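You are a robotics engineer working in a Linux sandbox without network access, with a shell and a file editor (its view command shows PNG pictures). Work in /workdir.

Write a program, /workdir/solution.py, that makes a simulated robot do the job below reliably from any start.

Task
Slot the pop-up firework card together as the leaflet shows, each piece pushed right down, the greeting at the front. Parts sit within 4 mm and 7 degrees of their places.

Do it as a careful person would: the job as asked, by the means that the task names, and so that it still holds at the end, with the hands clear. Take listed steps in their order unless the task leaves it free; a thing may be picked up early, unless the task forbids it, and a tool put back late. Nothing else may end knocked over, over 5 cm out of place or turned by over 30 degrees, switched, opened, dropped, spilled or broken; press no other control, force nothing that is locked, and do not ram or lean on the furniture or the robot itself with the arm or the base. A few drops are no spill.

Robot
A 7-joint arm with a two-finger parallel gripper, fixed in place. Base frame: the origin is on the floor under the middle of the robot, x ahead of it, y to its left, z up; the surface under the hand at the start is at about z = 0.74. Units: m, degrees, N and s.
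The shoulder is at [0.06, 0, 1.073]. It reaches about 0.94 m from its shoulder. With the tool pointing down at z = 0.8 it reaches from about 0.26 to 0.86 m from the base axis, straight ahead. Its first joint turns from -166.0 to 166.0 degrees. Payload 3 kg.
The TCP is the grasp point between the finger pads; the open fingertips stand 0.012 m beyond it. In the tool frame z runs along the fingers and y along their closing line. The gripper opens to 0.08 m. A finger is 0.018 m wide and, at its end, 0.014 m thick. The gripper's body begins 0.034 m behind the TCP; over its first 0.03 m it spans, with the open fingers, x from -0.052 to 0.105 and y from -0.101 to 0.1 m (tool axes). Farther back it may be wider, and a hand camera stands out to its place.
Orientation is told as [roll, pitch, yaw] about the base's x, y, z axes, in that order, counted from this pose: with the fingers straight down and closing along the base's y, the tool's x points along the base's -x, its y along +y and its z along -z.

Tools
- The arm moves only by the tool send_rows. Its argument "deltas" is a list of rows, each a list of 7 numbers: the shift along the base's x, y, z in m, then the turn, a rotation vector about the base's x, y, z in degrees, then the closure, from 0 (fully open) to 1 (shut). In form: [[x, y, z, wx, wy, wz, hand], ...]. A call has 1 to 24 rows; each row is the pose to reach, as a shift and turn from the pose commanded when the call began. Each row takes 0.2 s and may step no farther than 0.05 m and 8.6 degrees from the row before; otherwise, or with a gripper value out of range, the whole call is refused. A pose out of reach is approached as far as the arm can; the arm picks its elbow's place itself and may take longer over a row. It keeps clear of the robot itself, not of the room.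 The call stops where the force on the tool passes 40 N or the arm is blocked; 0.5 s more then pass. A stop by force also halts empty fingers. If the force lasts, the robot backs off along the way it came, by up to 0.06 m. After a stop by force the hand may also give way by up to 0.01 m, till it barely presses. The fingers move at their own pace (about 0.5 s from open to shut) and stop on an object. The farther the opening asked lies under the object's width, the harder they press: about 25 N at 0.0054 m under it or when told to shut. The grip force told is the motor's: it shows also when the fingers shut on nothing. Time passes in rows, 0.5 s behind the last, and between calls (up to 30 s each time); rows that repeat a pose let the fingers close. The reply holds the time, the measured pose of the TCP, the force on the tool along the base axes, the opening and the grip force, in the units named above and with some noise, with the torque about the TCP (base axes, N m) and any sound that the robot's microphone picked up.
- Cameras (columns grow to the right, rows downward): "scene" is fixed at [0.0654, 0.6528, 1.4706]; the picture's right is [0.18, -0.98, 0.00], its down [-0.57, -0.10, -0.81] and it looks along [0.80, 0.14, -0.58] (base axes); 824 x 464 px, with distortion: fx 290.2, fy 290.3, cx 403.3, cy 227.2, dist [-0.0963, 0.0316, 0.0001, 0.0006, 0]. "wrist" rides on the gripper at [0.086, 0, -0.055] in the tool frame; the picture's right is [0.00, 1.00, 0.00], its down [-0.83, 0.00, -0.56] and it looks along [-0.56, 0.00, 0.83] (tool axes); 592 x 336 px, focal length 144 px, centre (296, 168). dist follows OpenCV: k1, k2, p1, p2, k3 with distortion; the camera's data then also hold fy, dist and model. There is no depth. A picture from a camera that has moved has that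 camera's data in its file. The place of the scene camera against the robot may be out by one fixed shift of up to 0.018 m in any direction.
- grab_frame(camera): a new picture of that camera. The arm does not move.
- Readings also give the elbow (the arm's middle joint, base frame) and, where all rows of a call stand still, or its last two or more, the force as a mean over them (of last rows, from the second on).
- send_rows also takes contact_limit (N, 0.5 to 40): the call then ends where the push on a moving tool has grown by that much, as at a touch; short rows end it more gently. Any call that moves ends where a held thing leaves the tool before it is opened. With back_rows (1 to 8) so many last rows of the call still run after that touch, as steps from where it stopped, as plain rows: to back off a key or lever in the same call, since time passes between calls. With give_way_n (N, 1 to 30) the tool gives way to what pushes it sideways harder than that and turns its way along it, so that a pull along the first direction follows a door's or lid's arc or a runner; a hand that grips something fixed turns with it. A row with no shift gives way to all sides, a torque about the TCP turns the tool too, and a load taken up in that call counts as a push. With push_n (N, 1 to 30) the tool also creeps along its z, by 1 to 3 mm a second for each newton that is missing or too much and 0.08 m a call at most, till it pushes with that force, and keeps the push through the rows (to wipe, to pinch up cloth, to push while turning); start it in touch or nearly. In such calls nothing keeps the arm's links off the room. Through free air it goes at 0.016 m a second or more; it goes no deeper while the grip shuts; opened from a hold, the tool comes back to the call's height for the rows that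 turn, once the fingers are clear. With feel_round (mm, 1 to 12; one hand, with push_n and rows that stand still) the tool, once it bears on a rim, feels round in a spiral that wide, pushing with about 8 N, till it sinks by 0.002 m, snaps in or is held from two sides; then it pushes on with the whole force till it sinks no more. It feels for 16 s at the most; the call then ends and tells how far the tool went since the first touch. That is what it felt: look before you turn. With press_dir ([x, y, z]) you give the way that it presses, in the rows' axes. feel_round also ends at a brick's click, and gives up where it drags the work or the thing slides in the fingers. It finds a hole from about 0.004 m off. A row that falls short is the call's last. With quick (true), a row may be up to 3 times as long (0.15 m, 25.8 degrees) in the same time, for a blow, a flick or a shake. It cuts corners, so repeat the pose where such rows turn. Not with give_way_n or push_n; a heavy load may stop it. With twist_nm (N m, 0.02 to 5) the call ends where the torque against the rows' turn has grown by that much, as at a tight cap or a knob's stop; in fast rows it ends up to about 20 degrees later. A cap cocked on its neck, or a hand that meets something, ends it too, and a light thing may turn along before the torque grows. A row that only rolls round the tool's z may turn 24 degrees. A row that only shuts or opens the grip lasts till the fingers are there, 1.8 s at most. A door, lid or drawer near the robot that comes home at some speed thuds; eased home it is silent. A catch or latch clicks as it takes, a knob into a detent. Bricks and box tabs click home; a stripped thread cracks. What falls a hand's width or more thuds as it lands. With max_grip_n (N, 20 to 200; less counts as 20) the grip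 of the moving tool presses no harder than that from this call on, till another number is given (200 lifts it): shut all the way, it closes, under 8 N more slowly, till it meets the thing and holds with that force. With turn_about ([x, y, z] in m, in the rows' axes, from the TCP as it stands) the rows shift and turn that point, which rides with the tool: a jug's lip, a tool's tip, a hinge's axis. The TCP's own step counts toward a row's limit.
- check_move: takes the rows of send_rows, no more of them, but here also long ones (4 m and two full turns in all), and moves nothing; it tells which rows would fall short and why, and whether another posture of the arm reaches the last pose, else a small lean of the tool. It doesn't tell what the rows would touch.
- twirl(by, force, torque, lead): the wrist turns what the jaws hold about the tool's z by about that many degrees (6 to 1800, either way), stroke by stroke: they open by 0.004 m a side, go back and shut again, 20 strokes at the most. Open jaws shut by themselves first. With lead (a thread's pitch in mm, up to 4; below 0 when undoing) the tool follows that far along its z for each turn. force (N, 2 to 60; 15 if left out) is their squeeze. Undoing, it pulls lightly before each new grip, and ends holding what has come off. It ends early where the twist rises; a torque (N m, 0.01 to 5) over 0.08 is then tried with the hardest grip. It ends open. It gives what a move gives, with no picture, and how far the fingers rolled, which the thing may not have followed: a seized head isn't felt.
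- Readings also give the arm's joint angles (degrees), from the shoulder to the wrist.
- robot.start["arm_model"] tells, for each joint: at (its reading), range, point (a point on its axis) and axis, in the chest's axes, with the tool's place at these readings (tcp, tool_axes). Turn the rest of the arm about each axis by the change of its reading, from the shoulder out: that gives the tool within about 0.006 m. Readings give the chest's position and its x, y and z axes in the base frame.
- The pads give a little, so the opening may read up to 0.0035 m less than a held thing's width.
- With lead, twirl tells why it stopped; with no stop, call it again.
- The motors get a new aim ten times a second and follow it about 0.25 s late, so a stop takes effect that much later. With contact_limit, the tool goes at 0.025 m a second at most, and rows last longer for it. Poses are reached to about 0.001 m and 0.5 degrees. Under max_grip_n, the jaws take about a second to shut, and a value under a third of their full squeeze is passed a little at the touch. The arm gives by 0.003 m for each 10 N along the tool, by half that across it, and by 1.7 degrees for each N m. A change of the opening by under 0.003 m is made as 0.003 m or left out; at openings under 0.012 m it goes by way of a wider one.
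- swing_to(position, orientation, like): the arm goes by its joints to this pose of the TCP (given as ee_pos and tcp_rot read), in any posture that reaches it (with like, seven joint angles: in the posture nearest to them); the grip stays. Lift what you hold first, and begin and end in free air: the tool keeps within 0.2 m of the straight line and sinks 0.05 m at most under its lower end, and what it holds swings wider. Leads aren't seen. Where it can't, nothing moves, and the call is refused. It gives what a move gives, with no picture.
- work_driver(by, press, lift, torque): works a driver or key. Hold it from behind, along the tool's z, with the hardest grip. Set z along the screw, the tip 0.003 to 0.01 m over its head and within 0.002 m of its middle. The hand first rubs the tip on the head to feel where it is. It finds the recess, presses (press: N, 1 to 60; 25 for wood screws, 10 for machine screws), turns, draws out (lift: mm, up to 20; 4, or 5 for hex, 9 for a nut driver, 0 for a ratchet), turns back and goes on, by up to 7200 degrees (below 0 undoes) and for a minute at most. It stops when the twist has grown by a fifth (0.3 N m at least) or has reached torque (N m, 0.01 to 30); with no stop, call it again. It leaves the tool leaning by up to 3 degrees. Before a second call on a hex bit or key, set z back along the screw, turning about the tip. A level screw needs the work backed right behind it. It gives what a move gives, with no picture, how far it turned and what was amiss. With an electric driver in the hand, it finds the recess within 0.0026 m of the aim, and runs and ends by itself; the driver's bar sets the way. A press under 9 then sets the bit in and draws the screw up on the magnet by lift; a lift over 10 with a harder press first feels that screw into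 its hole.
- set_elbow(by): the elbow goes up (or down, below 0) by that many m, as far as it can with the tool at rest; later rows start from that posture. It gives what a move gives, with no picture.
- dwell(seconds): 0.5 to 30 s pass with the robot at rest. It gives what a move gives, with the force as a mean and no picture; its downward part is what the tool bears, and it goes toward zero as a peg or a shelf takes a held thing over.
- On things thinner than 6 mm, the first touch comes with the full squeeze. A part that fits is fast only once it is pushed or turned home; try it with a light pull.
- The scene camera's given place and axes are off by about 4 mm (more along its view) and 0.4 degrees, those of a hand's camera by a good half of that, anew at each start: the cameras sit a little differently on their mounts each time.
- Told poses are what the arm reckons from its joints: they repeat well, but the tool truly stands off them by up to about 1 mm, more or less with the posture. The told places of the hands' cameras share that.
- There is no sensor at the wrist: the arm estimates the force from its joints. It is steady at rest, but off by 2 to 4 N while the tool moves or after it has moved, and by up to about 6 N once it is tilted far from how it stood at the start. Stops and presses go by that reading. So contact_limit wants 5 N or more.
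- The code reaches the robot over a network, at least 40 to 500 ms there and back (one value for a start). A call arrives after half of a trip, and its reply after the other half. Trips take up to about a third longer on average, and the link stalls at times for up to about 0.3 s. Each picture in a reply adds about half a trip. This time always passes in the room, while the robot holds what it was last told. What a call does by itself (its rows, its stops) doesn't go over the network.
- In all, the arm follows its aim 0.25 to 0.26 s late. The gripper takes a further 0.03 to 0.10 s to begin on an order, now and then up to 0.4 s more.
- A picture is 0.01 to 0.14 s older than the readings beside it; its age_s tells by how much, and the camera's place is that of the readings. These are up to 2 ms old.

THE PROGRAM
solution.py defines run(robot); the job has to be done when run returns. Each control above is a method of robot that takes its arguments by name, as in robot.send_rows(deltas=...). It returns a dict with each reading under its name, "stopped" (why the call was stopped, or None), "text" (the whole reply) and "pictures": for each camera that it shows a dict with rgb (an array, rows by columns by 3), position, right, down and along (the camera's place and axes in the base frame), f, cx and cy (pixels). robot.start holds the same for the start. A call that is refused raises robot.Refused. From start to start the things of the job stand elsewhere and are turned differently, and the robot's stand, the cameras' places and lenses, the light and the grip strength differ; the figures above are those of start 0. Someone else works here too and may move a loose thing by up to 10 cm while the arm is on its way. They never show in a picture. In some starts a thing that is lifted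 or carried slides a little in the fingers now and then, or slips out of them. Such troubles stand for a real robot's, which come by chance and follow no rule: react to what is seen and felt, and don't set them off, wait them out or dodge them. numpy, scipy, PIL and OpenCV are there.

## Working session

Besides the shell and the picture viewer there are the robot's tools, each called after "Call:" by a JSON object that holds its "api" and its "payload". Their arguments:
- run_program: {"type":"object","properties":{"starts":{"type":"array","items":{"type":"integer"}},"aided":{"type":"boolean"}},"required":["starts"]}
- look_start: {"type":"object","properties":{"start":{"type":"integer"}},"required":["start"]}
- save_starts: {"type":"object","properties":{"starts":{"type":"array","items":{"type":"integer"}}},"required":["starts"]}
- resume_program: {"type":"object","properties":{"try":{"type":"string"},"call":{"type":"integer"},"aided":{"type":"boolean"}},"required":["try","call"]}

Start 0 reads:
clock: 0.0
ee_pos: [0.4565, 0.1267, 1.0269]
tcp_rot: [0.0, 0.0, 0.0]
wrist_force: [0.0, 0.0, 0.0]
moment: [0.0, 0.0, 0.0]
finger_gap: 0.08
finger_force: 0.0
joint angles: [17.5, -19.6, 0.2, 146.5, 0.1, 53.2, 17.7]
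elbow: [0.0329, -0.008, 1.3978]
chest position: [-0.0001, 0.0001, 1.0731]
chest axes: [[1.0, 0.0, 0.0], [0.0, 1.0, 0.0], [0.0, 0.0, 1.0]]
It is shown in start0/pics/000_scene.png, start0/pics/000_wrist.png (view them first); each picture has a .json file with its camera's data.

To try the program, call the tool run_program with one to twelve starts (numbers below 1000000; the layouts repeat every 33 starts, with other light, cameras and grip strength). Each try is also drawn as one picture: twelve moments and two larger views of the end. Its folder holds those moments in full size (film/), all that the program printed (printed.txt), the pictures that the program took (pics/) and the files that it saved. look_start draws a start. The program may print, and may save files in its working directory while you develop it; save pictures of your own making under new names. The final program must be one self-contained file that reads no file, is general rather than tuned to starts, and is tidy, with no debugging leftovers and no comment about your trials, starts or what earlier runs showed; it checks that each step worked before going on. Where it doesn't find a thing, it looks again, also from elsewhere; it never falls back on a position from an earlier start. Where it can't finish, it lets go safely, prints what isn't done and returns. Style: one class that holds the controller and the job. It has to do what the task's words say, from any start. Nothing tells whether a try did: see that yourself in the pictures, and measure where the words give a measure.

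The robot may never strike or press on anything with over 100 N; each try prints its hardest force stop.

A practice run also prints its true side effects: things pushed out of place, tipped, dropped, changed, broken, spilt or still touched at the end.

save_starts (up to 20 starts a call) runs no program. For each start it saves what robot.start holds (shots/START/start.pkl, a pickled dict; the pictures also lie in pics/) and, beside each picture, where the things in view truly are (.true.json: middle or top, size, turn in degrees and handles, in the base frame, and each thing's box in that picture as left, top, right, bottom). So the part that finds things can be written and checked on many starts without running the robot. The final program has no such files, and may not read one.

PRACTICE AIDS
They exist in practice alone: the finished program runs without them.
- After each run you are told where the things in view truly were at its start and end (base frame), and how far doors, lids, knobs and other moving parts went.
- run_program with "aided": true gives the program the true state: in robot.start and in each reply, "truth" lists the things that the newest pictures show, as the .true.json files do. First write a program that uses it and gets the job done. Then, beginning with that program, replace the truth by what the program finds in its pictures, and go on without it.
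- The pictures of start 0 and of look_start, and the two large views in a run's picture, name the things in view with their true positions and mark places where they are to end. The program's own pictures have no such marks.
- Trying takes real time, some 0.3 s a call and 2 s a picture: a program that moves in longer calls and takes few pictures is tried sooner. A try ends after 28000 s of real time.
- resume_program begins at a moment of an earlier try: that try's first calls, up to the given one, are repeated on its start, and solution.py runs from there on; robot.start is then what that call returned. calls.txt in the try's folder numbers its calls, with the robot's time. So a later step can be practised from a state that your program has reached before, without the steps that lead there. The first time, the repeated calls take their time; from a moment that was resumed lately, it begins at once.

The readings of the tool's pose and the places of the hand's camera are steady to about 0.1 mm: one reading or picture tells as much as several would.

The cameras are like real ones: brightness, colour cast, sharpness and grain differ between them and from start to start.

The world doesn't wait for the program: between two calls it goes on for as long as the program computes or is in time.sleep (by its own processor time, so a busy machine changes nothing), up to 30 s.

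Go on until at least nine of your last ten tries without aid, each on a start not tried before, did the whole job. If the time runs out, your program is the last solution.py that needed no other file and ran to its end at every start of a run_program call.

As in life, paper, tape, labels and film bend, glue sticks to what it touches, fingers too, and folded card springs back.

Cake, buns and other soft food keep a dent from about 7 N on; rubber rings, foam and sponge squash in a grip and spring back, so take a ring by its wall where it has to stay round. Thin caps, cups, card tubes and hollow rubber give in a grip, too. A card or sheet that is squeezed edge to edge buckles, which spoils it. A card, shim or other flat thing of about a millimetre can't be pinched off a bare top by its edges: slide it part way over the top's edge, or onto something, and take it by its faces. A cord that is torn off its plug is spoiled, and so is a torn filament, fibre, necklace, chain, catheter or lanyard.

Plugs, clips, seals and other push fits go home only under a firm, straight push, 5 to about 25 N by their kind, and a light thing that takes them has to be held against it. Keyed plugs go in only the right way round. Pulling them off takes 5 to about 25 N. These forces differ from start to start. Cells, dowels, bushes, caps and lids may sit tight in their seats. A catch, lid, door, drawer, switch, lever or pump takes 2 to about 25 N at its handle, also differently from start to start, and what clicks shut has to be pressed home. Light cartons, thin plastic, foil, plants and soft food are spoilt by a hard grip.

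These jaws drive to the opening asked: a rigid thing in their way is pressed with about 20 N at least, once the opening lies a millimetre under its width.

```bash
cd /workdir; ls -laR . | head -50; cat start0/pics/*.json; nproc; python3 -c "import cv2, scipy, numpy; print(cv2.__version__, scipy.__version__, numpy.__version__)"
```

```text
.:
total 16
drwxr-xr-x  4 agent agent 4096 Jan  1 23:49 .
drwxr-xr-x 22 root  root  4096 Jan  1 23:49 ..
drwxr-xr-x  2 agent agent 4096 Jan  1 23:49 pics
drwxr-xr-x  3 agent agent 4096 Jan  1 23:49 start0

./pics:
total 8
drwxr-xr-x 2 agent agent 4096 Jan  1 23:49 .
drwxr-xr-x 4 agent agent 4096 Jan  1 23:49 ..

./start0:
total 12
drwxr-xr-x 3 agent agent 4096 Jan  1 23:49 .
drwxr-xr-x 4 agent agent 4096 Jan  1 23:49 ..
drwxr-xr-x 2 agent agent 4096 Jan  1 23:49 pics

./start0/pics:
total 884
drwxr-xr-x 2 agent agent   4096 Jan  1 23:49 .
drwxr-xr-x 3 agent agent   4096 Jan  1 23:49 ..
-rw-r--r-- 1 agent agent    274 Jan  1  1970 000_scene.json
-rw-r--r-- 1 agent agent 597281 Jan  1  1970 000_scene.png
-rw-r--r-- 1 agent agent    194 Jan  1  1970 000_wrist.json
-rw-r--r-- 1 agent agent 288376 Jan  1  1970 000_wrist.png
{"position": [0.0654, 0.6528, 1.4706], "right": [0.1783, -0.984, 0.0], "down": [-0.5733, -0.1039, -0.8128], "along": [0.7997, 0.1449, -0.5826], "f": 290.2, "cx": 403.3, "cy": 227.2, "fy": 290.3, "dist": [-0.0963, 0.0316, 0.0001, 0.0006, 0], "model": "radial", "age_s": 0.09}{"position": [0.3699, 0.1268, 1.0821], "right": [0.0009, 1.0, 0.0004], "down": [0.8278, -0.0009, 0.561], "along": [0.561, -0.0001, -0.8278], "f": 143.9, "cx": 296.0, "cy": 168.0, "age_s": 0.035}2
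4.12.0 1.16.1 2.3.5
```

View /workdir/start0/pics/000_scene.png

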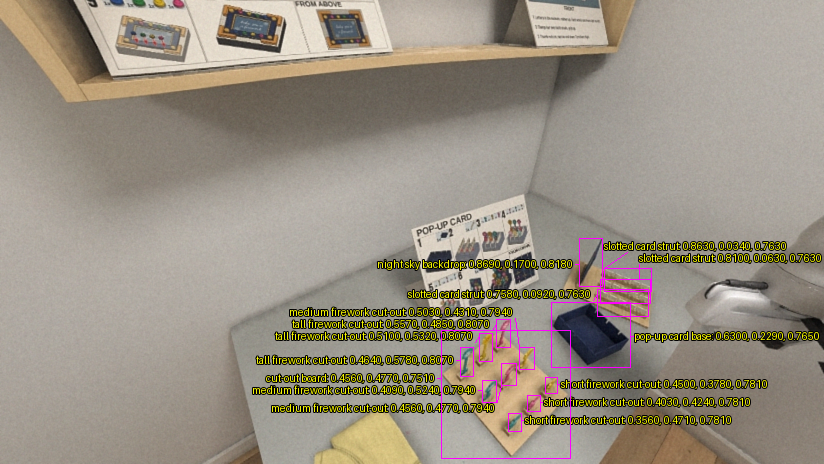

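View /workdir/start0/pics/000_wrist.png

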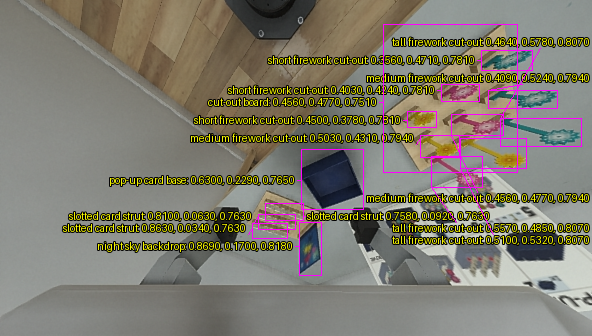

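Call:
{"api": "save_starts", "payload": {"starts": [0,1,2,3,4,5,6,7,8,9,10,11,12,13,14,15,16,17,18,19]}}

```text
shots/0: start.pkl, pics/000_scene.true.json, pics/000_wrist.true.json
shots/1: start.pkl, pics/000_scene.true.json, pics/000_wrist.true.json
shots/2: start.pkl, pics/000_scene.true.json, pics/000_wrist.true.json
shots/3: start.pkl, pics/000_scene.true.json, pics/000_wrist.true.json
shots/4: start.pkl, pics/000_scene.true.json, pics/000_wrist.true.json
shots/5: start.pkl, pics/000_scene.true.json, pics/000_wrist.true.json
shots/6: start.pkl, pics/000_scene.true.json, pics/000_wrist.true.json
shots/7: start.pkl, pics/000_scene.true.json, pics/000_wrist.true.json
shots/8: start.pkl, pics/000_scene.true.json, pics/000_wrist.true.json
shots/9: start.pkl, pics/000_scene.true.json, pics/000_wrist.true.json
shots/10: start.pkl, pics/000_scene.true.json, pics/000_wrist.true.json
shots/11: start.pkl, pics/000_scene.true.json, pics/000_wrist.true.json
shots/12: start.pkl, pics/000_scene.true.json, pics/000_wrist.true.json
shots/13: start.pkl, pics/000_scene.true.json, pics/000_wrist.true.json
shots/14: start.pkl, pics/000_scene.true.json, pics/000_wrist.true.json
shots/15: start.pkl, pics/000_scene.true.json, pics/000_wrist.true.json
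shots/16: start.pkl, pics/000_scene.true.json, pics/000_wrist.true.json
shots/17: start.pkl, pics/000_scene.true.json, pics/000_wrist.true.json
shots/18: start.pkl, pics/000_scene.true.json, pics/000_wrist.true.json
shots/19: start.pkl, pics/000_scene.true.json, pics/000_wrist.true.json
```

Call:
{"api": "look_start", "payload": {"start": 1}}

```text
clock: 0.0
ee_pos: [0.2316, 0.3842, 1.0168]
tcp_rot: [0.0, 0.0, 0.1]
wrist_force: [0.0, 0.0, 0.0]
moment: [0.0, 0.0, 0.0]
finger_gap: 0.0801
finger_force: 0.1
joint angles: [64.7, -17.9, 1.3, 146.6, 0.4, 51.4, 65.6]
elbow: [0.0503, -0.016, 1.399]
chest position: [0.0001, -0.0001, 1.0732]
chest axes: [[1.0, 0.0, 0.0], [0.0, 1.0, 0.0], [0.0, 0.0, 1.0]]
pictures: runs/002_start1/pics/000_scene.png, runs/002_start1/pics/000_wrist.png
```

```bash
cd /workdir; ls -R shots/0; cat shots/0/pics/000_scene.true.json; echo; cat shots/0/pics/000_wrist.true.json; echo; python3 -c "
import pickle
d=pickle.load(open('shots/0/start.pkl','rb'))
for k,v in d.items():
    if k=='pictures':
        for c,p in v.items(): print(c,{a:(b if a!='rgb' else b.shape) for a,b in p.items()})
    else: print(k,v)
"
```

```text
shots/0:
pics
start.pkl

shots/0/pics:
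000_scene.json
000_scene.png
000_scene.true.json
000_wrist.json
000_wrist.png
000_wrist.true.json
{"time_s": 0.0, "things": [{"name": "pop-up card base", "centre": [0.63, 0.229, 0.765], "size": [0.133, 0.125, 0.05], "yaw": 29.0, "tilt": 0, "foot_top_z": [0.74, 0.79], "box": [551, 302, 630, 367]}, {"name": "slotted card strut", "centre": [0.758, 0.092, 0.763], "size": [0.137, 0.003, 0.028], "yaw": 61.0, "tilt": 0, "foot_top_z": [0.749, 0.777], "box": [597, 289, 648, 316]}, {"name": "slotted card strut", "centre": [0.81, 0.063, 0.763], "size": [0.137, 0.003, 0.028], "yaw": 61.0, "tilt": 0, "foot_top_z": [0.749, 0.777], "box": [600, 279, 650, 303]}, {"name": "slotted card strut", "centre": [0.863, 0.034, 0.763], "size": [0.137, 0.003, 0.028], "yaw": 61.0, "tilt": 0, "foot_top_z": [0.749, 0.777], "box": [604, 268, 651, 291]}, {"name": "short firework cut-out", "centre": [0.403, 0.424, 0.781], "size": [0.035, 0.003, 0.064], "yaw": -45.0, "tilt": 0, "foot_top_z": [0.749, 0.812], "box": [527, 395, 540, 411]}, {"name": "short firework cut-out", "centre": [0.45, 0.378, 0.781], "size": [0.035, 0.003, 0.064], "yaw": -45.0, "tilt": 0, "foot_top_z": [0.749, 0.812], "box": [545, 377, 557, 393]}, {"name": "short firework cut-out", "centre": [0.356, 0.471, 0.781], "size": [0.035, 0.003, 0.064], "yaw": -45.0, "tilt": 0, "foot_top_z": [0.749, 0.812], "box": [508, 413, 521, 431]}, {"name": "medium firework cut-out", "centre": [0.503, 0.431, 0.794], "size": [0.035, 0.003, 0.09], "yaw": -45.0, "tilt": 0, "foot_top_z": [0.749, 0.838], "box": [519, 347, 534, 369]}, {"name": "medium firework cut-out", "centre": [0.409, 0.524, 0.794], "size": [0.035, 0.003, 0.09], "yaw": -45.0, "tilt": 0, "foot_top_z": [0.749, 0.838], "box": [482, 380, 496, 402]}, {"name": "medium firework cut-out", "centre": [0.456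, 0.477, 0.794], "size": [0.035, 0.003, 0.09], "yaw": -45.0, "tilt": 0, "foot_top_z": [0.749, 0.838], "box": [501, 363, 516, 385]}, {"name": "tall firework cut-out", "centre": [0.464, 0.578, 0.807], "size": [0.035, 0.003, 0.116], "yaw": -45.0, "tilt": 2, "foot_top_z": [0.749, 0.865], "box": [460, 347, 473, 376]}, {"name": "tall firework cut-out", "centre": [0.557, 0.485, 0.807], "size": [0.035, 0.003, 0.116], "yaw": -45.0, "tilt": 2, "foot_top_z": [0.749, 0.865], "box": [496, 319, 510, 347]}, {"name": "tall firework cut-out", "centre": [0.51, 0.532, 0.807], "size": [0.035, 0.003, 0.116], "yaw": -45.0, "tilt": 2, "foot_top_z": [0.749, 0.865], "box": [479, 333, 492, 361]}, {"name": "night sky backdrop", "centre": [0.869, 0.17, 0.818], "size": [0.121, 0.003, 0.138], "yaw": -29.0, "tilt": 2, "foot_top_z": [0.749, 0.887], "box": [579, 238, 602, 286]}, {"name": "cut-out board", "centre": [0.456, 0.477, 0.751], "size": [0.21, 0.22, 0.023], "yaw": -45.0, "tilt": 0, "foot_top_z": [0.74, 0.763], "box": [441, 330, 570, 458]}]}
{"time_s": 0.0, "things": [{"name": "pop-up card base", "centre": [0.63, 0.229, 0.765], "size": [0.133, 0.125, 0.05], "yaw": 29.0, "tilt": 0, "foot_top_z": [0.74, 0.79], "box": [301, 149, 363, 209]}, {"name": "slotted card strut", "centre": [0.758, 0.092, 0.763], "size": [0.137, 0.003, 0.028], "yaw": 61.0, "tilt": 0, "foot_top_z": [0.749, 0.777], "box": [265, 203, 303, 220]}, {"name": "slotted card strut", "centre": [0.81, 0.063, 0.763], "size": [0.137, 0.003, 0.028], "yaw": 61.0, "tilt": 0, "foot_top_z": [0.749, 0.777], "box": [258, 214, 295, 229]}, {"name": "slotted card strut", "centre": [0.863, 0.034, 0.763], "size": [0.137, 0.003, 0.028], "yaw": 61.0, "tilt": 0, "foot_top_z": [0.749, 0.777], "box": [252, 223, 287, 238]}, {"name": "short firework cut-out",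 "centre": [0.403, 0.424, 0.781], "size": [0.035, 0.003, 0.064], "yaw": -45.0, "tilt": 0, "foot_top_z": [0.749, 0.812], "box": [441, 84, 479, 101]}, {"name": "short firework cut-out", "centre": [0.45, 0.378, 0.781], "size": [0.035, 0.003, 0.064], "yaw": -45.0, "tilt": 0, "foot_top_z": [0.749, 0.812], "box": [407, 111, 436, 127]}, {"name": "short firework cut-out", "centre": [0.356, 0.471, 0.781], "size": [0.035, 0.003, 0.064], "yaw": -45.0, "tilt": 0, "foot_top_z": [0.749, 0.812], "box": [481, 50, 532, 70]}, {"name": "medium firework cut-out", "centre": [0.503, 0.431, 0.794], "size": [0.035, 0.003, 0.09], "yaw": -45.0, "tilt": 0, "foot_top_z": [0.749, 0.838], "box": [420, 135, 459, 157]}, {"name": "medium firework cut-out", "centre": [0.409, 0.524, 0.794], "size": [0.035, 0.003, 0.09], "yaw": -45.0, "tilt": 0, "foot_top_z": [0.749, 0.838], "box": [488, 90, 557, 108]}, {"name": "medium firework cut-out", "centre": [0.456, 0.477, 0.794], "size": [0.035, 0.003, 0.09], "yaw": -45.0, "tilt": 0, "foot_top_z": [0.749, 0.838], "box": [451, 114, 503, 135]}, {"name": "tall firework cut-out", "centre": [0.464, 0.578, 0.807], "size": [0.035, 0.003, 0.116], "yaw": -45.0, "tilt": 2, "foot_top_z": [0.749, 0.865], "box": [500, 118, 581, 146]}, {"name": "tall firework cut-out", "centre": [0.557, 0.485, 0.807], "size": [0.035, 0.003, 0.116], "yaw": -45.0, "tilt": 2, "foot_top_z": [0.749, 0.865], "box": [431, 156, 482, 187]}, {"name": "tall firework cut-out", "centre": [0.51, 0.532, 0.807], "size": [0.035, 0.003, 0.116], "yaw": -45.0, "tilt": 2, "foot_top_z": [0.749, 0.865], "box": [460, 138, 526, 168]}, {"name": "night sky backdrop", "centre": [0.869, 0.17, 0.818], "size": [0.121, 0.003, 0.138], "yaw": -29.0, "tilt": 2, "foot_top_z": [0.749, 0.887], "box": [299, 222, 321, 275]}, {"name":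 "cut-out board", "centre": [0.456, 0.477, 0.751], "size": [0.21, 0.22, 0.023], "yaw": -45.0, "tilt": 0, "foot_top_z": [0.74, 0.763], "box": [383, 24, 517, 172]}]}
stopped None
text clock: 0.0
ee_pos: [0.4565, 0.1267, 1.0269]
tcp_rot: [0.0, 0.0, 0.0]
wrist_force: [0.0, 0.0, 0.0]
moment: [0.0, 0.0, 0.0]
finger_gap: 0.08
finger_force: 0.0
joint angles: [17.5, -19.6, 0.2, 146.5, 0.1, 53.2, 17.7]
elbow: [0.0329, -0.008, 1.3978]
chest position: [-0.0001, 0.0001, 1.0731]
chest axes: [[1.0, 0.0, 0.0], [0.0, 1.0, 0.0], [0.0, 0.0, 1.0]]
clock 0.0
ee_pos [0.4565, 0.1267, 1.0269]
tcp_rot [0.0, 0.0, 0.0]
wrist_force [0.0, 0.0, 0.0]
moment [0.0, 0.0, 0.0]
finger_gap 0.08
finger_force 0.0
joint angles [17.5, -19.6, 0.2, 146.5, 0.1, 53.2, 17.7]
elbow [0.0329, -0.008, 1.3978]
chest position [-0.0001, 0.0001, 1.0731]
chest axes [[1.0, 0.0, 0.0], [0.0, 1.0, 0.0], [0.0, 0.0, 1.0]]
scene {'position': array([0.0654, 0.6528, 1.4706]), 'right': array([ 0.1783, -0.984 ,  0.    ]), 'down': array([-0.5733, -0.1039, -0.8128]), 'along': array([ 0.7997,  0.1449, -0.5826]), 'f': 290.2, 'cx': 403.3, 'cy': 227.2, 'fy': 290.3, 'dist': array([-0.0963,  0.0316,  0.0001,  0.0006,  0.    ]), 'model': 'radial', 'age_s': 0.09, 'rgb': (464, 824, 3)}
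wrist {'position': array([0.3699, 0.1268, 1.0821]), 'right': array([9.e-04, 1.e+00, 4.e-04]), 'down': array([ 0.8278, -0.0009,  0.561 ]), 'along': array([ 5.610e-01, -1.000e-04, -8.278e-01]), 'f': 143.9, 'cx': 296.0, 'cy': 168.0, 'age_s': 0.035, 'rgb': (336, 592, 3)}
arm_model {'at': [17.5, -19.61, 0.24, 146.48, 0.1, 53.15, 17.67], 'range': [[-164.0, 164.0], [-99.0, 99.0], [-164.0, 164.0], [6.0, 174.0], [-164.0, 164.0], [-33.0, 179.0], [-209.0, 119.0]], 'point': [[0.06, 0.0, 0.0], [0.06, 0.0, 0.0], [-0.0411, -0.0319, 0.2977], [0.0329, -0.0082, 0.3254], [0.3727, 0.1002, 0.1609], [0.3727, 0.1002, 0.1609], [0.4565, 0.1269, 0.0539]], 'axis': [[0.0, 0.0, 1.0], [-0.3007, 0.9537, 0.0], [-0.3201, -0.1009, 0.942], [-0.3045, 0.9525, -0.0014], [0.7622, 0.2428, -0.6001], [-0.3035, 0.9528, -0.0001], [-0.0004, -0.0002, -1.0]], 'slides': [False, False, False, False, False, False, False], 'tcp': [0.4565, 0.1269, -0.0461], 'tool_axes': [[-1.0, 0.0, 0.0004], [0.0, 1.0, -0.0002], [-0.0004, -0.0002, -1.0]]}
```

View /workdir/runs/002_start1/pics/000_scene.png

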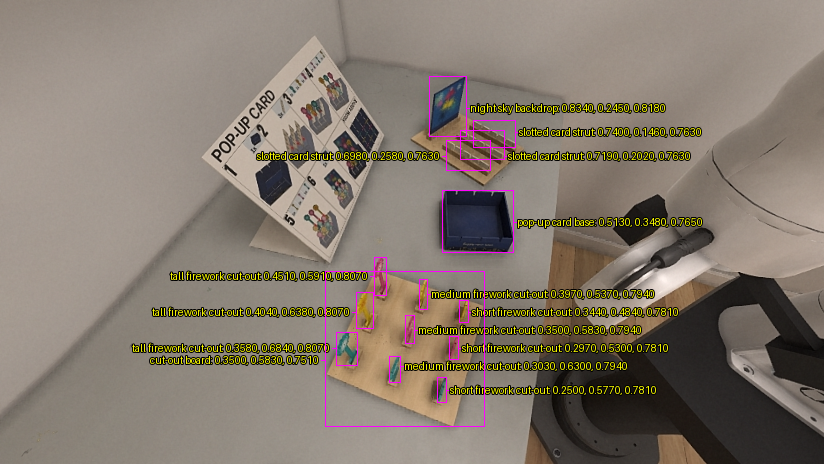

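View /workdir/runs/002_start1/pics/000_wrist.png

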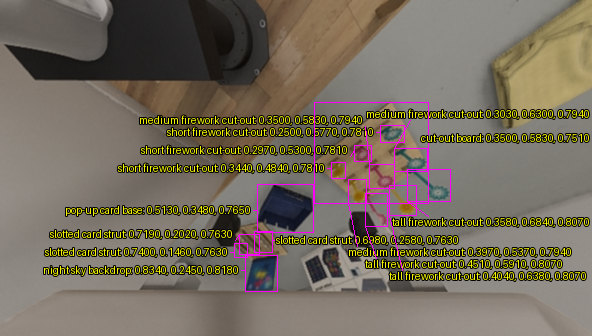

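Call:
{"api": "save_starts", "payload": {"starts": [20,21,22,23,24,25,26,27,28,29,30,31,32,33,34,35]}}

```text
shots/20: start.pkl, pics/000_scene.true.json, pics/000_wrist.true.json
shots/21: start.pkl, pics/000_scene.true.json, pics/000_wrist.true.json
shots/22: start.pkl, pics/000_scene.true.json, pics/000_wrist.true.json
shots/23: start.pkl, pics/000_scene.true.json, pics/000_wrist.true.json
shots/24: start.pkl, pics/000_scene.true.json, pics/000_wrist.true.json
shots/25: start.pkl, pics/000_scene.true.json, pics/000_wrist.true.json
shots/26: start.pkl, pics/000_scene.true.json, pics/000_wrist.true.json
shots/27: start.pkl, pics/000_scene.true.json, pics/000_wrist.true.json
shots/28: start.pkl, pics/000_scene.true.json, pics/000_wrist.true.json
shots/29: start.pkl, pics/000_scene.true.json, pics/000_wrist.true.json
shots/30: start.pkl, pics/000_scene.true.json, pics/000_wrist.true.json
shots/31: start.pkl, pics/000_scene.true.json, pics/000_wrist.true.json
shots/32: start.pkl, pics/000_scene.true.json, pics/000_wrist.true.json
shots/33: start.pkl, pics/000_scene.true.json, pics/000_wrist.true.json
shots/34: start.pkl, pics/000_scene.true.json, pics/000_wrist.true.json
shots/35: start.pkl, pics/000_scene.true.json, pics/000_wrist.true.json
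```

```bash
cd /workdir; mkdir -p tmp; cat > tmp/mont.py <<'E'
import cv2, numpy as np, pickle, json,sys
ims=[]
for s in range(12):
    d=pickle.load(open(f'shots/{s}/start.pkl','rb'))
    im=d['pictures']['scene']['rgb'][:,:,::-1].copy()
    im=cv2.resize(im,None,fx=0.75,fy=0.75,interpolation=cv2.INTER_AREA)
    cv2.putText(im,str(s),(5,25),0,0.8,(0,0,255),2)
    ims.append(im)
cv2.imwrite('tmp/m.png',np.vstack([np.hstack(ims[i*3:i*3+3]) for i in range(4)]))
E
python3 tmp/mont.py
```

```text
(no output)
```

View /workdir/tmp/m.png

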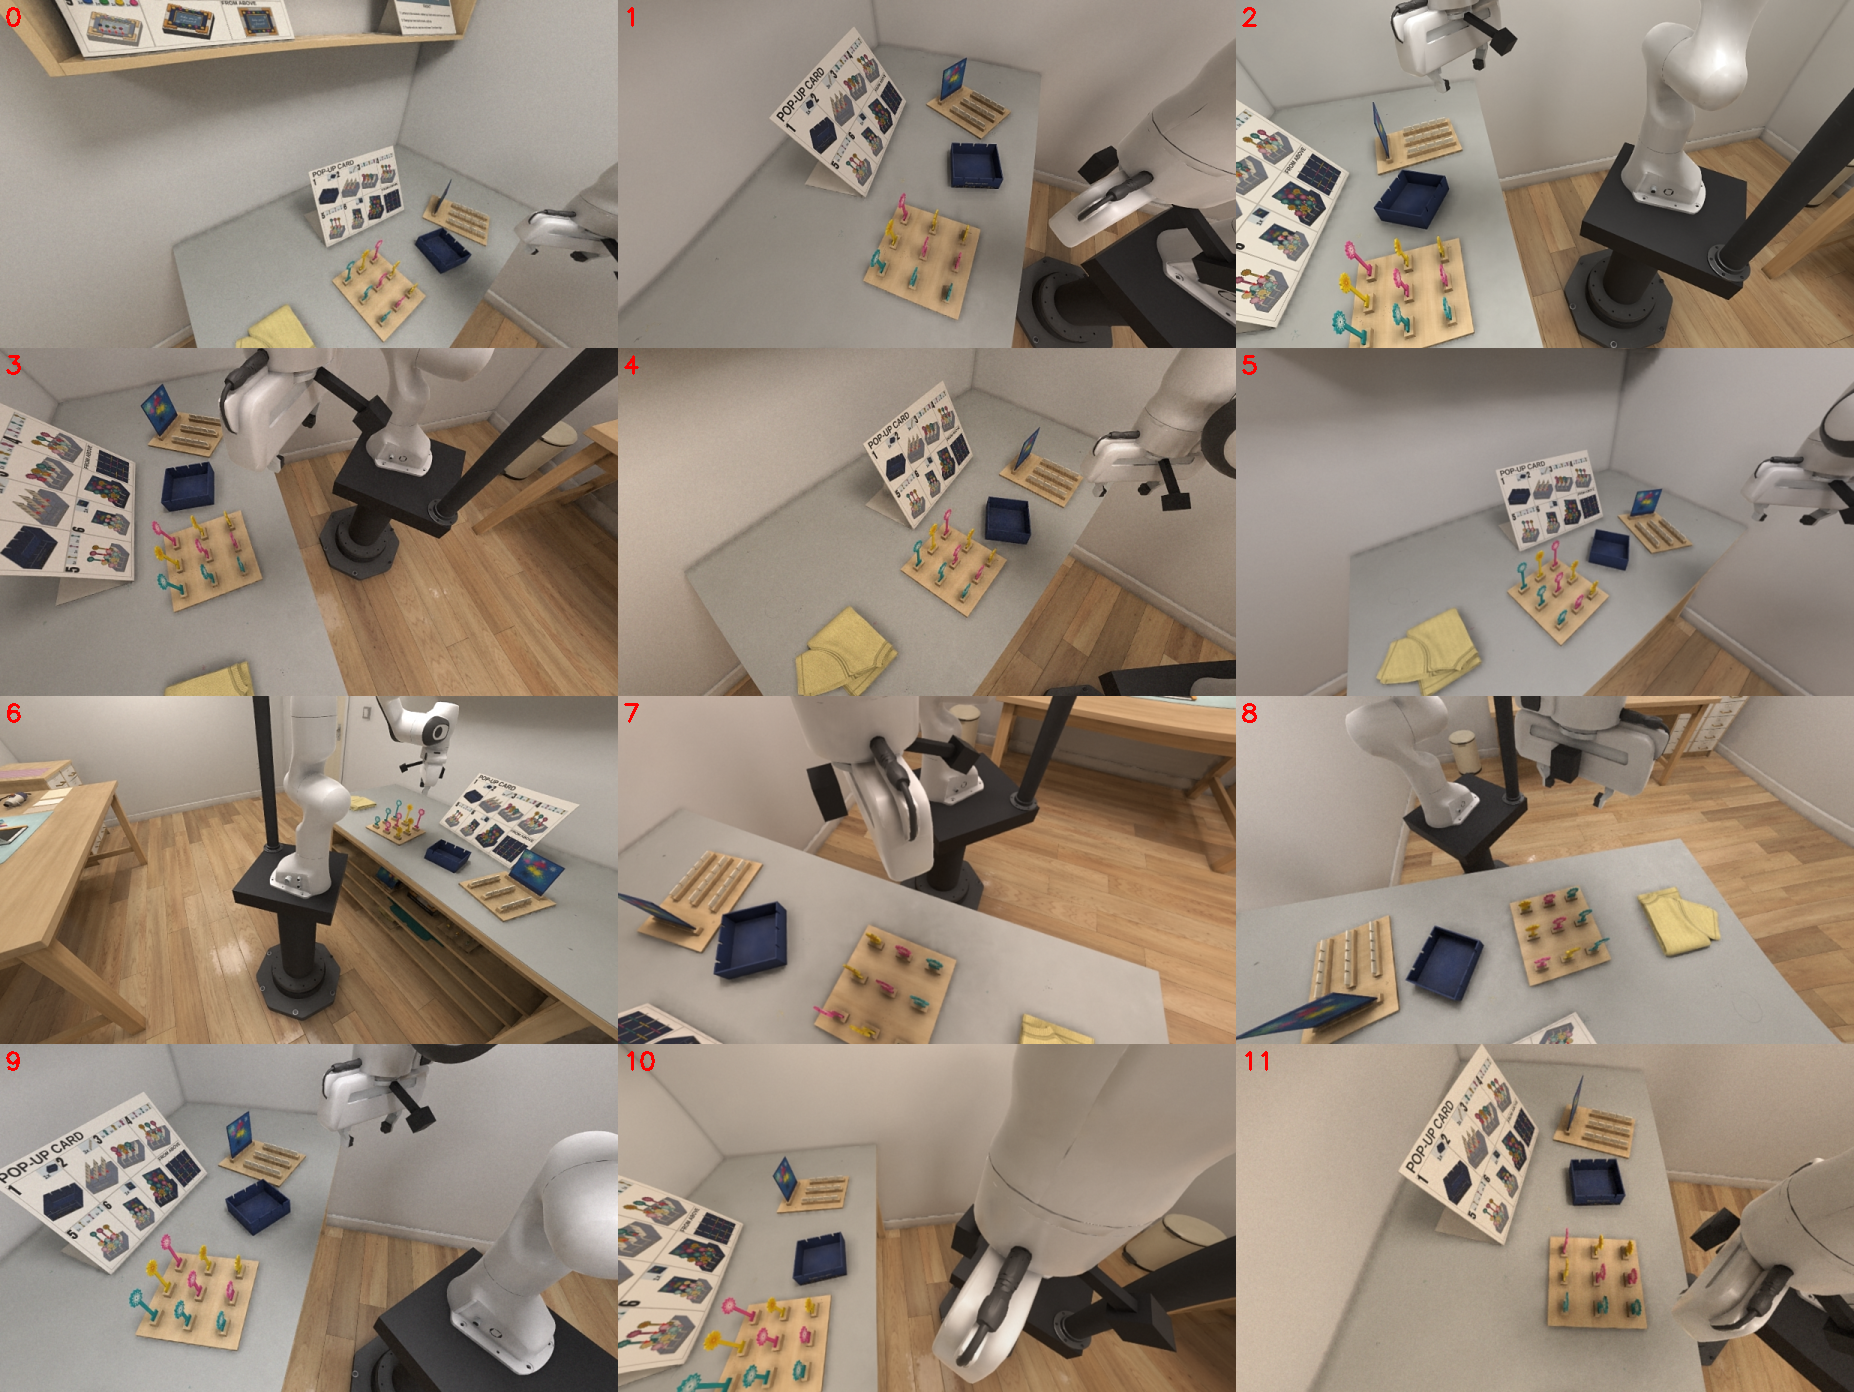

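```bash
cd /workdir; cat > tmp/tab.py <<'E'
import cv2, numpy as np, pickle, json,sys
for s in range(36):
    d=pickle.load(open(f'shots/{s}/start.pkl','rb'))
    th={}
    for c in ('scene','wrist'):
        for t in json.load(open(f'shots/{s}/pics/000_{c}.true.json'))['things']:
            th[(t['name'],tuple(t['centre']))]=t
    o=f"{s} ee{np.round(d['ee_pos'][:2],2)} z{d['ee_pos'][2]:.2f} n{len(th)} "
    for nm in ('pop-up card base','cut-out board','night sky backdrop','slotted card strut'):
        L=[t for k,t in th.items() if k[0]==nm]
        for t in L[1:2] if len(L)==3 else L[:1]:
            c=t['centre']
            o+=f"| {nm[:5]} r{np.hypot(c[0],c[1]):.2f} a{np.degrees(np.arctan2(c[1],c[0])):.0f} z{t['foot_top_z'][0]:.3f} y{t['yaw']:.0f} "
    print(o, set((k[0][:5],tuple(t['size'])) for k,t in th.items()) if s<2 else '', d['pictures']['wrist']['f'], d['pictures']['wrist']['rgb'].shape[:2], d['pictures']['scene']['rgb'].shape[:2])
E
python3 tmp/tab.py
```

```text
0 ee[0.46 0.13] z1.03 n15 | pop-u r0.67 a20 z0.740 y29 | cut-o r0.66 a46 z0.740 y-45 | night r0.89 a11 z0.749 y-29 | slott r0.81 a4 z0.749 y61  {('pop-u', (0.133, 0.125, 0.05)), ('night', (0.121, 0.003, 0.138)), ('cut-o', (0.21, 0.22, 0.023)), ('tall ', (0.035, 0.003, 0.116)), ('slott', (0.137, 0.003, 0.028)), ('mediu', (0.035, 0.003, 0.09)), ('short', (0.035, 0.003, 0.064))} 143.9 (336, 592) (464, 824)
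1 ee[0.23 0.38] z1.02 n15 | pop-u r0.62 a34 z0.740 y-117 | cut-o r0.68 a59 z0.740 y-45 | night r0.87 a16 z0.749 y-69 | slott r0.75 a16 z0.749 y21  {('pop-u', (0.133, 0.125, 0.05)), ('night', (0.121, 0.003, 0.138)), ('cut-o', (0.21, 0.22, 0.023)), ('tall ', (0.035, 0.003, 0.116)), ('slott', (0.137, 0.003, 0.028)), ('mediu', (0.035, 0.003, 0.09)), ('short', (0.035, 0.003, 0.064))} 143.9 (336, 592) (464, 824)
2 ee[0.39 0.29] z1.09 n15 | pop-u r0.67 a34 z0.740 y108 | cut-o r0.67 a55 z0.740 y-43 | night r0.83 a19 z0.749 y-35 | slott r0.73 a13 z0.749 y55   143.9 (336, 592) (464, 824)
3 ee[0.17 0.45] z1.09 n15 | pop-u r0.70 a40 z0.740 y38 | cut-o r0.68 a59 z0.740 y-40 | night r0.84 a19 z0.749 y-77 | slott r0.72 a20 z0.749 y13   143.9 (336, 592) (464, 824)
4 ee[0.41 0.27] z1.09 n15 | pop-u r0.71 a31 z0.740 y-13 | cut-o r0.72 a49 z0.740 y-41 | night r0.90 a15 z0.749 y-43 | slott r0.80 a11 z0.749 y47   143.9 (336, 592) (464, 824)
5 ee[0.53 0.05] z1.05 n14 | pop-u r0.79 a27 z0.740 y170 | night r0.97 a11 z0.749 y-67 | slott r0.85 a10 z0.749 y23   143.9 (336, 592) (464, 824)
6 ee[0.41 0.37] z1.01 n16 | pop-u r0.64 a28 z0.740 y146 | cut-o r0.62 a54 z0.740 y-38 | night r0.83 a12 z0.749 y-57 | slott r0.72 a9 z0.749 y33   143.9 (336, 592) (464, 824)
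7 ee[0.36 0.43] z1.09 n15 | pop-u r0.74 a25 z0.740 y82 | cut-o r0.68 a51 z0.740 y-46 | night r0.86 a13 z0.749 y-38 | slott r0.77 a8 z0.749 y52   143.9 (336, 592) (464, 824)
8 ee[0.1  0.53] z1.09 n15 | pop-u r0.60 a45 z0.740 y17 | cut-o r0.63 a71 z0.740 y-40 | night r0.70 a26 z0.749 y-31 | slott r0.60 a20 z0.749 y59   143.9 (336, 592) (464, 824)
9 ee[0.36 0.16] z1.07 n14 | pop-u r0.65 a27 z0.740 y100 | night r0.90 a14 z0.749 y-59 | slott r0.78 a12 z0.749 y31   143.9 (336, 592) (464, 824)
10 ee[0.06 0.37] z1.08 n14 | pop-u r0.64 a41 z0.740 y-127 | night r0.89 a20 z0.749 y-47 | slott r0.78 a17 z0.749 y43   143.9 (336, 592) (464, 824)
11 ee[0.32 0.42] z1.02 n16 | pop-u r0.66 a23 z0.740 y-128 | cut-o r0.61 a47 z0.740 y-42 | night r0.85 a9 z0.749 y-57 | slott r0.74 a5 z0.749 y33   143.9 (336, 592) (464, 824)
12 ee[0.27 0.35] z1.02 n15 | pop-u r0.64 a31 z0.740 y-175 | cut-o r0.67 a55 z0.740 y-45 | night r0.84 a17 z0.749 y-34 | slott r0.75 a12 z0.749 y56   143.9 (336, 592) (464, 824)
13 ee[0.42 0.24] z1.03 n14 | pop-u r0.71 a-4 z0.740 y10 | night r0.90 a-21 z0.749 y-96 | slott r0.79 a-24 z0.749 y-6   143.9 (336, 592) (464, 824)
14 ee[0.49 0.05] z1.02 n14 | pop-u r0.76 a22 z0.740 y-113 | night r0.93 a12 z0.749 y-43 | slott r0.84 a7 z0.749 y47   143.9 (336, 592) (464, 824)
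15 ee[0.14 0.36] z1.01 n15 | pop-u r0.64 a25 z0.740 y80 | cut-o r0.67 a49 z0.740 y-47 | night r0.88 a15 z0.749 y-42 | slott r0.78 a10 z0.749 y48   143.9 (336, 592) (464, 824)
16 ee[0.1  0.41] z0.99 n15 | pop-u r0.70 a34 z0.740 y37 | cut-o r0.67 a55 z0.740 y-45 | night r0.87 a18 z0.749 y-45 | slott r0.76 a14 z0.749 y45   143.9 (336, 592) (464, 824)
17 ee[0.19 0.52] z1.04 n15 | pop-u r0.60 a37 z0.740 y152 | cut-o r0.69 a60 z0.740 y-38 | night r0.82 a21 z0.749 y-27 | slott r0.73 a15 z0.749 y63   143.9 (336, 592) (464, 824)
18 ee[0.36 0.42] z1.08 n15 | pop-u r0.76 a33 z0.740 y88 | cut-o r0.72 a56 z0.740 y-45 | night r0.88 a19 z0.749 y-42 | slott r0.78 a14 z0.749 y48   143.9 (336, 592) (464, 824)
19 ee[0.41 0.16] z1.03 n14 | pop-u r0.64 a28 z0.740 y-125 | night r0.89 a14 z0.749 y-38 | slott r0.79 a8 z0.749 y52   143.9 (336, 592) (464, 824)
20 ee[0.26 0.45] z1.02 n16 | pop-u r0.71 a31 z0.740 y-62 | cut-o r0.67 a53 z0.740 y-47 | night r0.90 a12 z0.749 y-68 | slott r0.78 a11 z0.749 y22   143.9 (336, 592) (464, 824)
21 ee[0.36 0.29] z1.10 n14 | pop-u r0.55 a45 z0.740 y-74 | night r0.77 a23 z0.749 y-30 | slott r0.67 a17 z0.749 y60   143.9 (336, 592) (464, 824)
22 ee[0.34 0.38] z1.05 n15 | pop-u r0.72 a26 z0.740 y-167 | cut-o r0.68 a51 z0.740 y-46 | night r0.89 a14 z0.749 y-47 | slott r0.79 a9 z0.749 y43   143.9 (336, 592) (464, 824)
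23 ee[0.52 0.2 ] z1.00 n16 | pop-u r0.64 a32 z0.740 y80 | cut-o r0.63 a55 z0.740 y-46 | night r0.85 a13 z0.749 y-59 | slott r0.73 a10 z0.749 y31   143.9 (336, 592) (464, 824)
24 ee[0.13 0.42] z1.03 n15 | pop-u r0.67 a32 z0.740 y12 | cut-o r0.72 a53 z0.740 y-42 | night r0.91 a17 z0.749 y-67 | slott r0.79 a16 z0.749 y23   143.9 (336, 592) (464, 824)
25 ee[0.47 0.08] z1.03 n15 | pop-u r0.59 a32 z0.740 y77 | night r0.81 a18 z0.749 y-30 | slott r0.73 a12 z0.749 y60   143.9 (336, 592) (464, 824)
26 ee[0.15 0.39] z1.03 n15 | pop-u r0.68 a28 z0.740 y85 | cut-o r0.66 a51 z0.740 y-45 | night r0.88 a17 z0.749 y-44 | slott r0.78 a13 z0.749 y46   143.9 (336, 592) (464, 824)
27 ee[ 0.4  -0.01] z1.08 n14 | pop-u r0.69 a35 z0.740 y-99 | night r0.85 a20 z0.749 y-41 | slott r0.74 a15 z0.749 y49   143.9 (336, 592) (464, 824)
28 ee[0.07 0.42] z1.05 n14 | pop-u r0.72 a32 z0.740 y-158 | night r0.90 a17 z0.749 y-44 | slott r0.79 a12 z0.749 y46   143.9 (336, 592) (464, 824)
29 ee[0.44 0.11] z1.03 n15 | pop-u r0.66 a-16 z0.740 y142 | cut-o r0.72 a7 z0.740 y-87 | night r0.92 a-31 z0.749 y-119 | slott r0.80 a-31 z0.749 y-29   143.9 (336, 592) (464, 824)
30 ee[0.42 0.05] z1.04 n14 | pop-u r0.69 a35 z0.740 y-101 | night r0.91 a19 z0.749 y-55 | slott r0.79 a16 z0.749 y35   143.9 (336, 592) (464, 824)
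31 ee[0.51 0.21] z1.07 n15 | pop-u r0.59 a46 z0.740 y-143 | night r0.76 a22 z0.749 y-44 | slott r0.65 a18 z0.749 y46   143.9 (336, 592) (464, 824)
32 ee[0.25 0.42] z1.04 n15 | pop-u r0.70 a40 z0.740 y131 | cut-o r0.70 a60 z0.740 y-42 | night r0.83 a19 z0.749 y-49 | slott r0.71 a16 z0.749 y41   143.9 (336, 592) (464, 824)
33 ee[0.23 0.44] z1.00 n16 | pop-u r0.67 a20 z0.740 y29 | cut-o r0.66 a46 z0.740 y-45 | night r0.89 a11 z0.749 y-29 | slott r0.81 a4 z0.749 y61   143.9 (336, 592) (464, 824)
34 ee[0.47 0.12] z1.05 n15 | pop-u r0.62 a34 z0.740 y-117 | night r0.87 a16 z0.749 y-69 | slott r0.75 a16 z0.749 y21   143.9 (336, 592) (464, 824)
35 ee[0.47 0.28] z1.02 n16 | pop-u r0.67 a34 z0.740 y108 | cut-o r0.67 a55 z0.740 y-43 | night r0.83 a19 z0.749 y-35 | slott r0.73 a13 z0.749 y55   143.9 (336, 592) (464, 824)
```

```bash
cd /workdir; cat > tmp/mont.py <<'E'
import cv2, numpy as np, pickle, json,sys
ims=[]
for s in range(12,33):
    d=pickle.load(open(f'shots/{s}/start.pkl','rb'))
    im=d['pictures']['scene']['rgb'][:,:,::-1].copy()
    im=cv2.resize(im,None,fx=0.55,fy=0.55,interpolation=cv2.INTER_AREA)
    cv2.putText(im,str(s),(5,25),0,0.8,(0,0,255),2)
    ims.append(im)
ims+= [ims[0]*0]*3
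cv2.imwrite('tmp/m.png',np.vstack([np.hstack(ims[i*4:i*4+4]) for i in range(6)]))
E
python3 tmp/mont.py; python3 - <<'E'
import json
for s in (6,11,20,23,25,33,35):
  for c in ('scene','wrist'):
    for t in json.load(open(f'/workdir/shots/{s}/pics/000_{c}.true.json'))['things']:
        if not any(k in t['name'] for k in ('firework','strut','backdrop','base','cut-out board')): print(s,t)
E
```

```text
6 {'name': 'pop-up card leaflet', 'centre': [0.792, 0.538, 0.873], 'size': [0.42, 0.193, 0.265], 'yaw': -57.0, 'tilt': 0, 'foot_top_z': [0.74, 1.005], 'box': [584, 101, 774, 232]}
6 {'name': 'pop-up card leaflet', 'centre': [0.792, 0.538, 0.873], 'size': [0.42, 0.193, 0.265], 'yaw': -57.0, 'tilt': 0, 'foot_top_z': [0.74, 1.005], 'box': [280, 183, 473, 294]}
11 {'name': 'yellow baby t-shirt', 'centre': [0.214, 0.725, 0.748], 'corners': [[0.108, 0.695, 0.742], [0.203, 0.6, 0.742], [0.323, 0.721, 0.742], [0.205, 0.839, 0.742]], 'top_z': 0.763, 'own_corners': [[0.108, 0.695, 0.742], [0.112, 0.69, 0.755], [0.118, 0.796, 0.745], [0.122, 0.808, 0.749]], 'lies_open': 0.32, 'neck': [0.215, 0.615, 0.761]}
11 {'name': 'yellow baby t-shirt', 'centre': [0.214, 0.725, 0.748], 'corners': [[0.108, 0.695, 0.742], [0.203, 0.6, 0.742], [0.323, 0.721, 0.742], [0.205, 0.839, 0.742]], 'top_z': 0.763, 'own_corners': [[0.108, 0.695, 0.742], [0.112, 0.69, 0.755], [0.118, 0.796, 0.745], [0.122, 0.808, 0.749]], 'lies_open': 0.32, 'neck': [0.215, 0.615, 0.761], 'box': [393, 0, 553, 118]}
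20 {'name': 'yellow baby t-shirt', 'centre': [0.214, 0.795, 0.748], 'corners': [[0.108, 0.766, 0.742], [0.203, 0.67, 0.742], [0.323, 0.791, 0.742], [0.205, 0.91, 0.742]], 'top_z': 0.763, 'own_corners': [[0.108, 0.766, 0.742], [0.112, 0.761, 0.755], [0.118, 0.867, 0.745], [0.122, 0.879, 0.749]], 'lies_open': 0.32, 'neck': [0.215, 0.686, 0.761], 'box': [330, 246, 385, 277]}
20 {'name': 'yellow baby t-shirt', 'centre': [0.214, 0.795, 0.748], 'corners': [[0.108, 0.766, 0.742], [0.203, 0.67, 0.742], [0.323, 0.791, 0.742], [0.205, 0.91, 0.742]], 'top_z': 0.763, 'own_corners': [[0.108, 0.766, 0.742], [0.112, 0.761, 0.755], [0.118, 0.867, 0.745], [0.122, 0.879, 0.749]], 'lies_open': 0.32, 'neck': [0.215, 0.686, 0.761], 'box': [409, 18, 566, 143]}
33 {'name': 'yellow baby t-shirt', 'centre': [0.249, 0.76, 0.748], 'corners': [[0.143, 0.731, 0.742], [0.238, 0.635, 0.742], [0.358, 0.756, 0.742], [0.241, 0.875, 0.742]], 'top_z': 0.763, 'own_corners': [[0.143, 0.731, 0.742], [0.148, 0.725, 0.755], [0.153, 0.831, 0.745], [0.158, 0.844, 0.749]], 'lies_open': 0.32, 'neck': [0.25, 0.651, 0.761]}
33 {'name': 'yellow baby t-shirt', 'centre': [0.249, 0.76, 0.748], 'corners': [[0.143, 0.731, 0.742], [0.238, 0.635, 0.742], [0.358, 0.756, 0.742], [0.241, 0.875, 0.742]], 'top_z': 0.763, 'own_corners': [[0.143, 0.731, 0.742], [0.148, 0.725, 0.755], [0.153, 0.831, 0.745], [0.158, 0.844, 0.749]], 'lies_open': 0.32, 'neck': [0.25, 0.651, 0.761], 'box': [386, 65, 523, 167]}
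```

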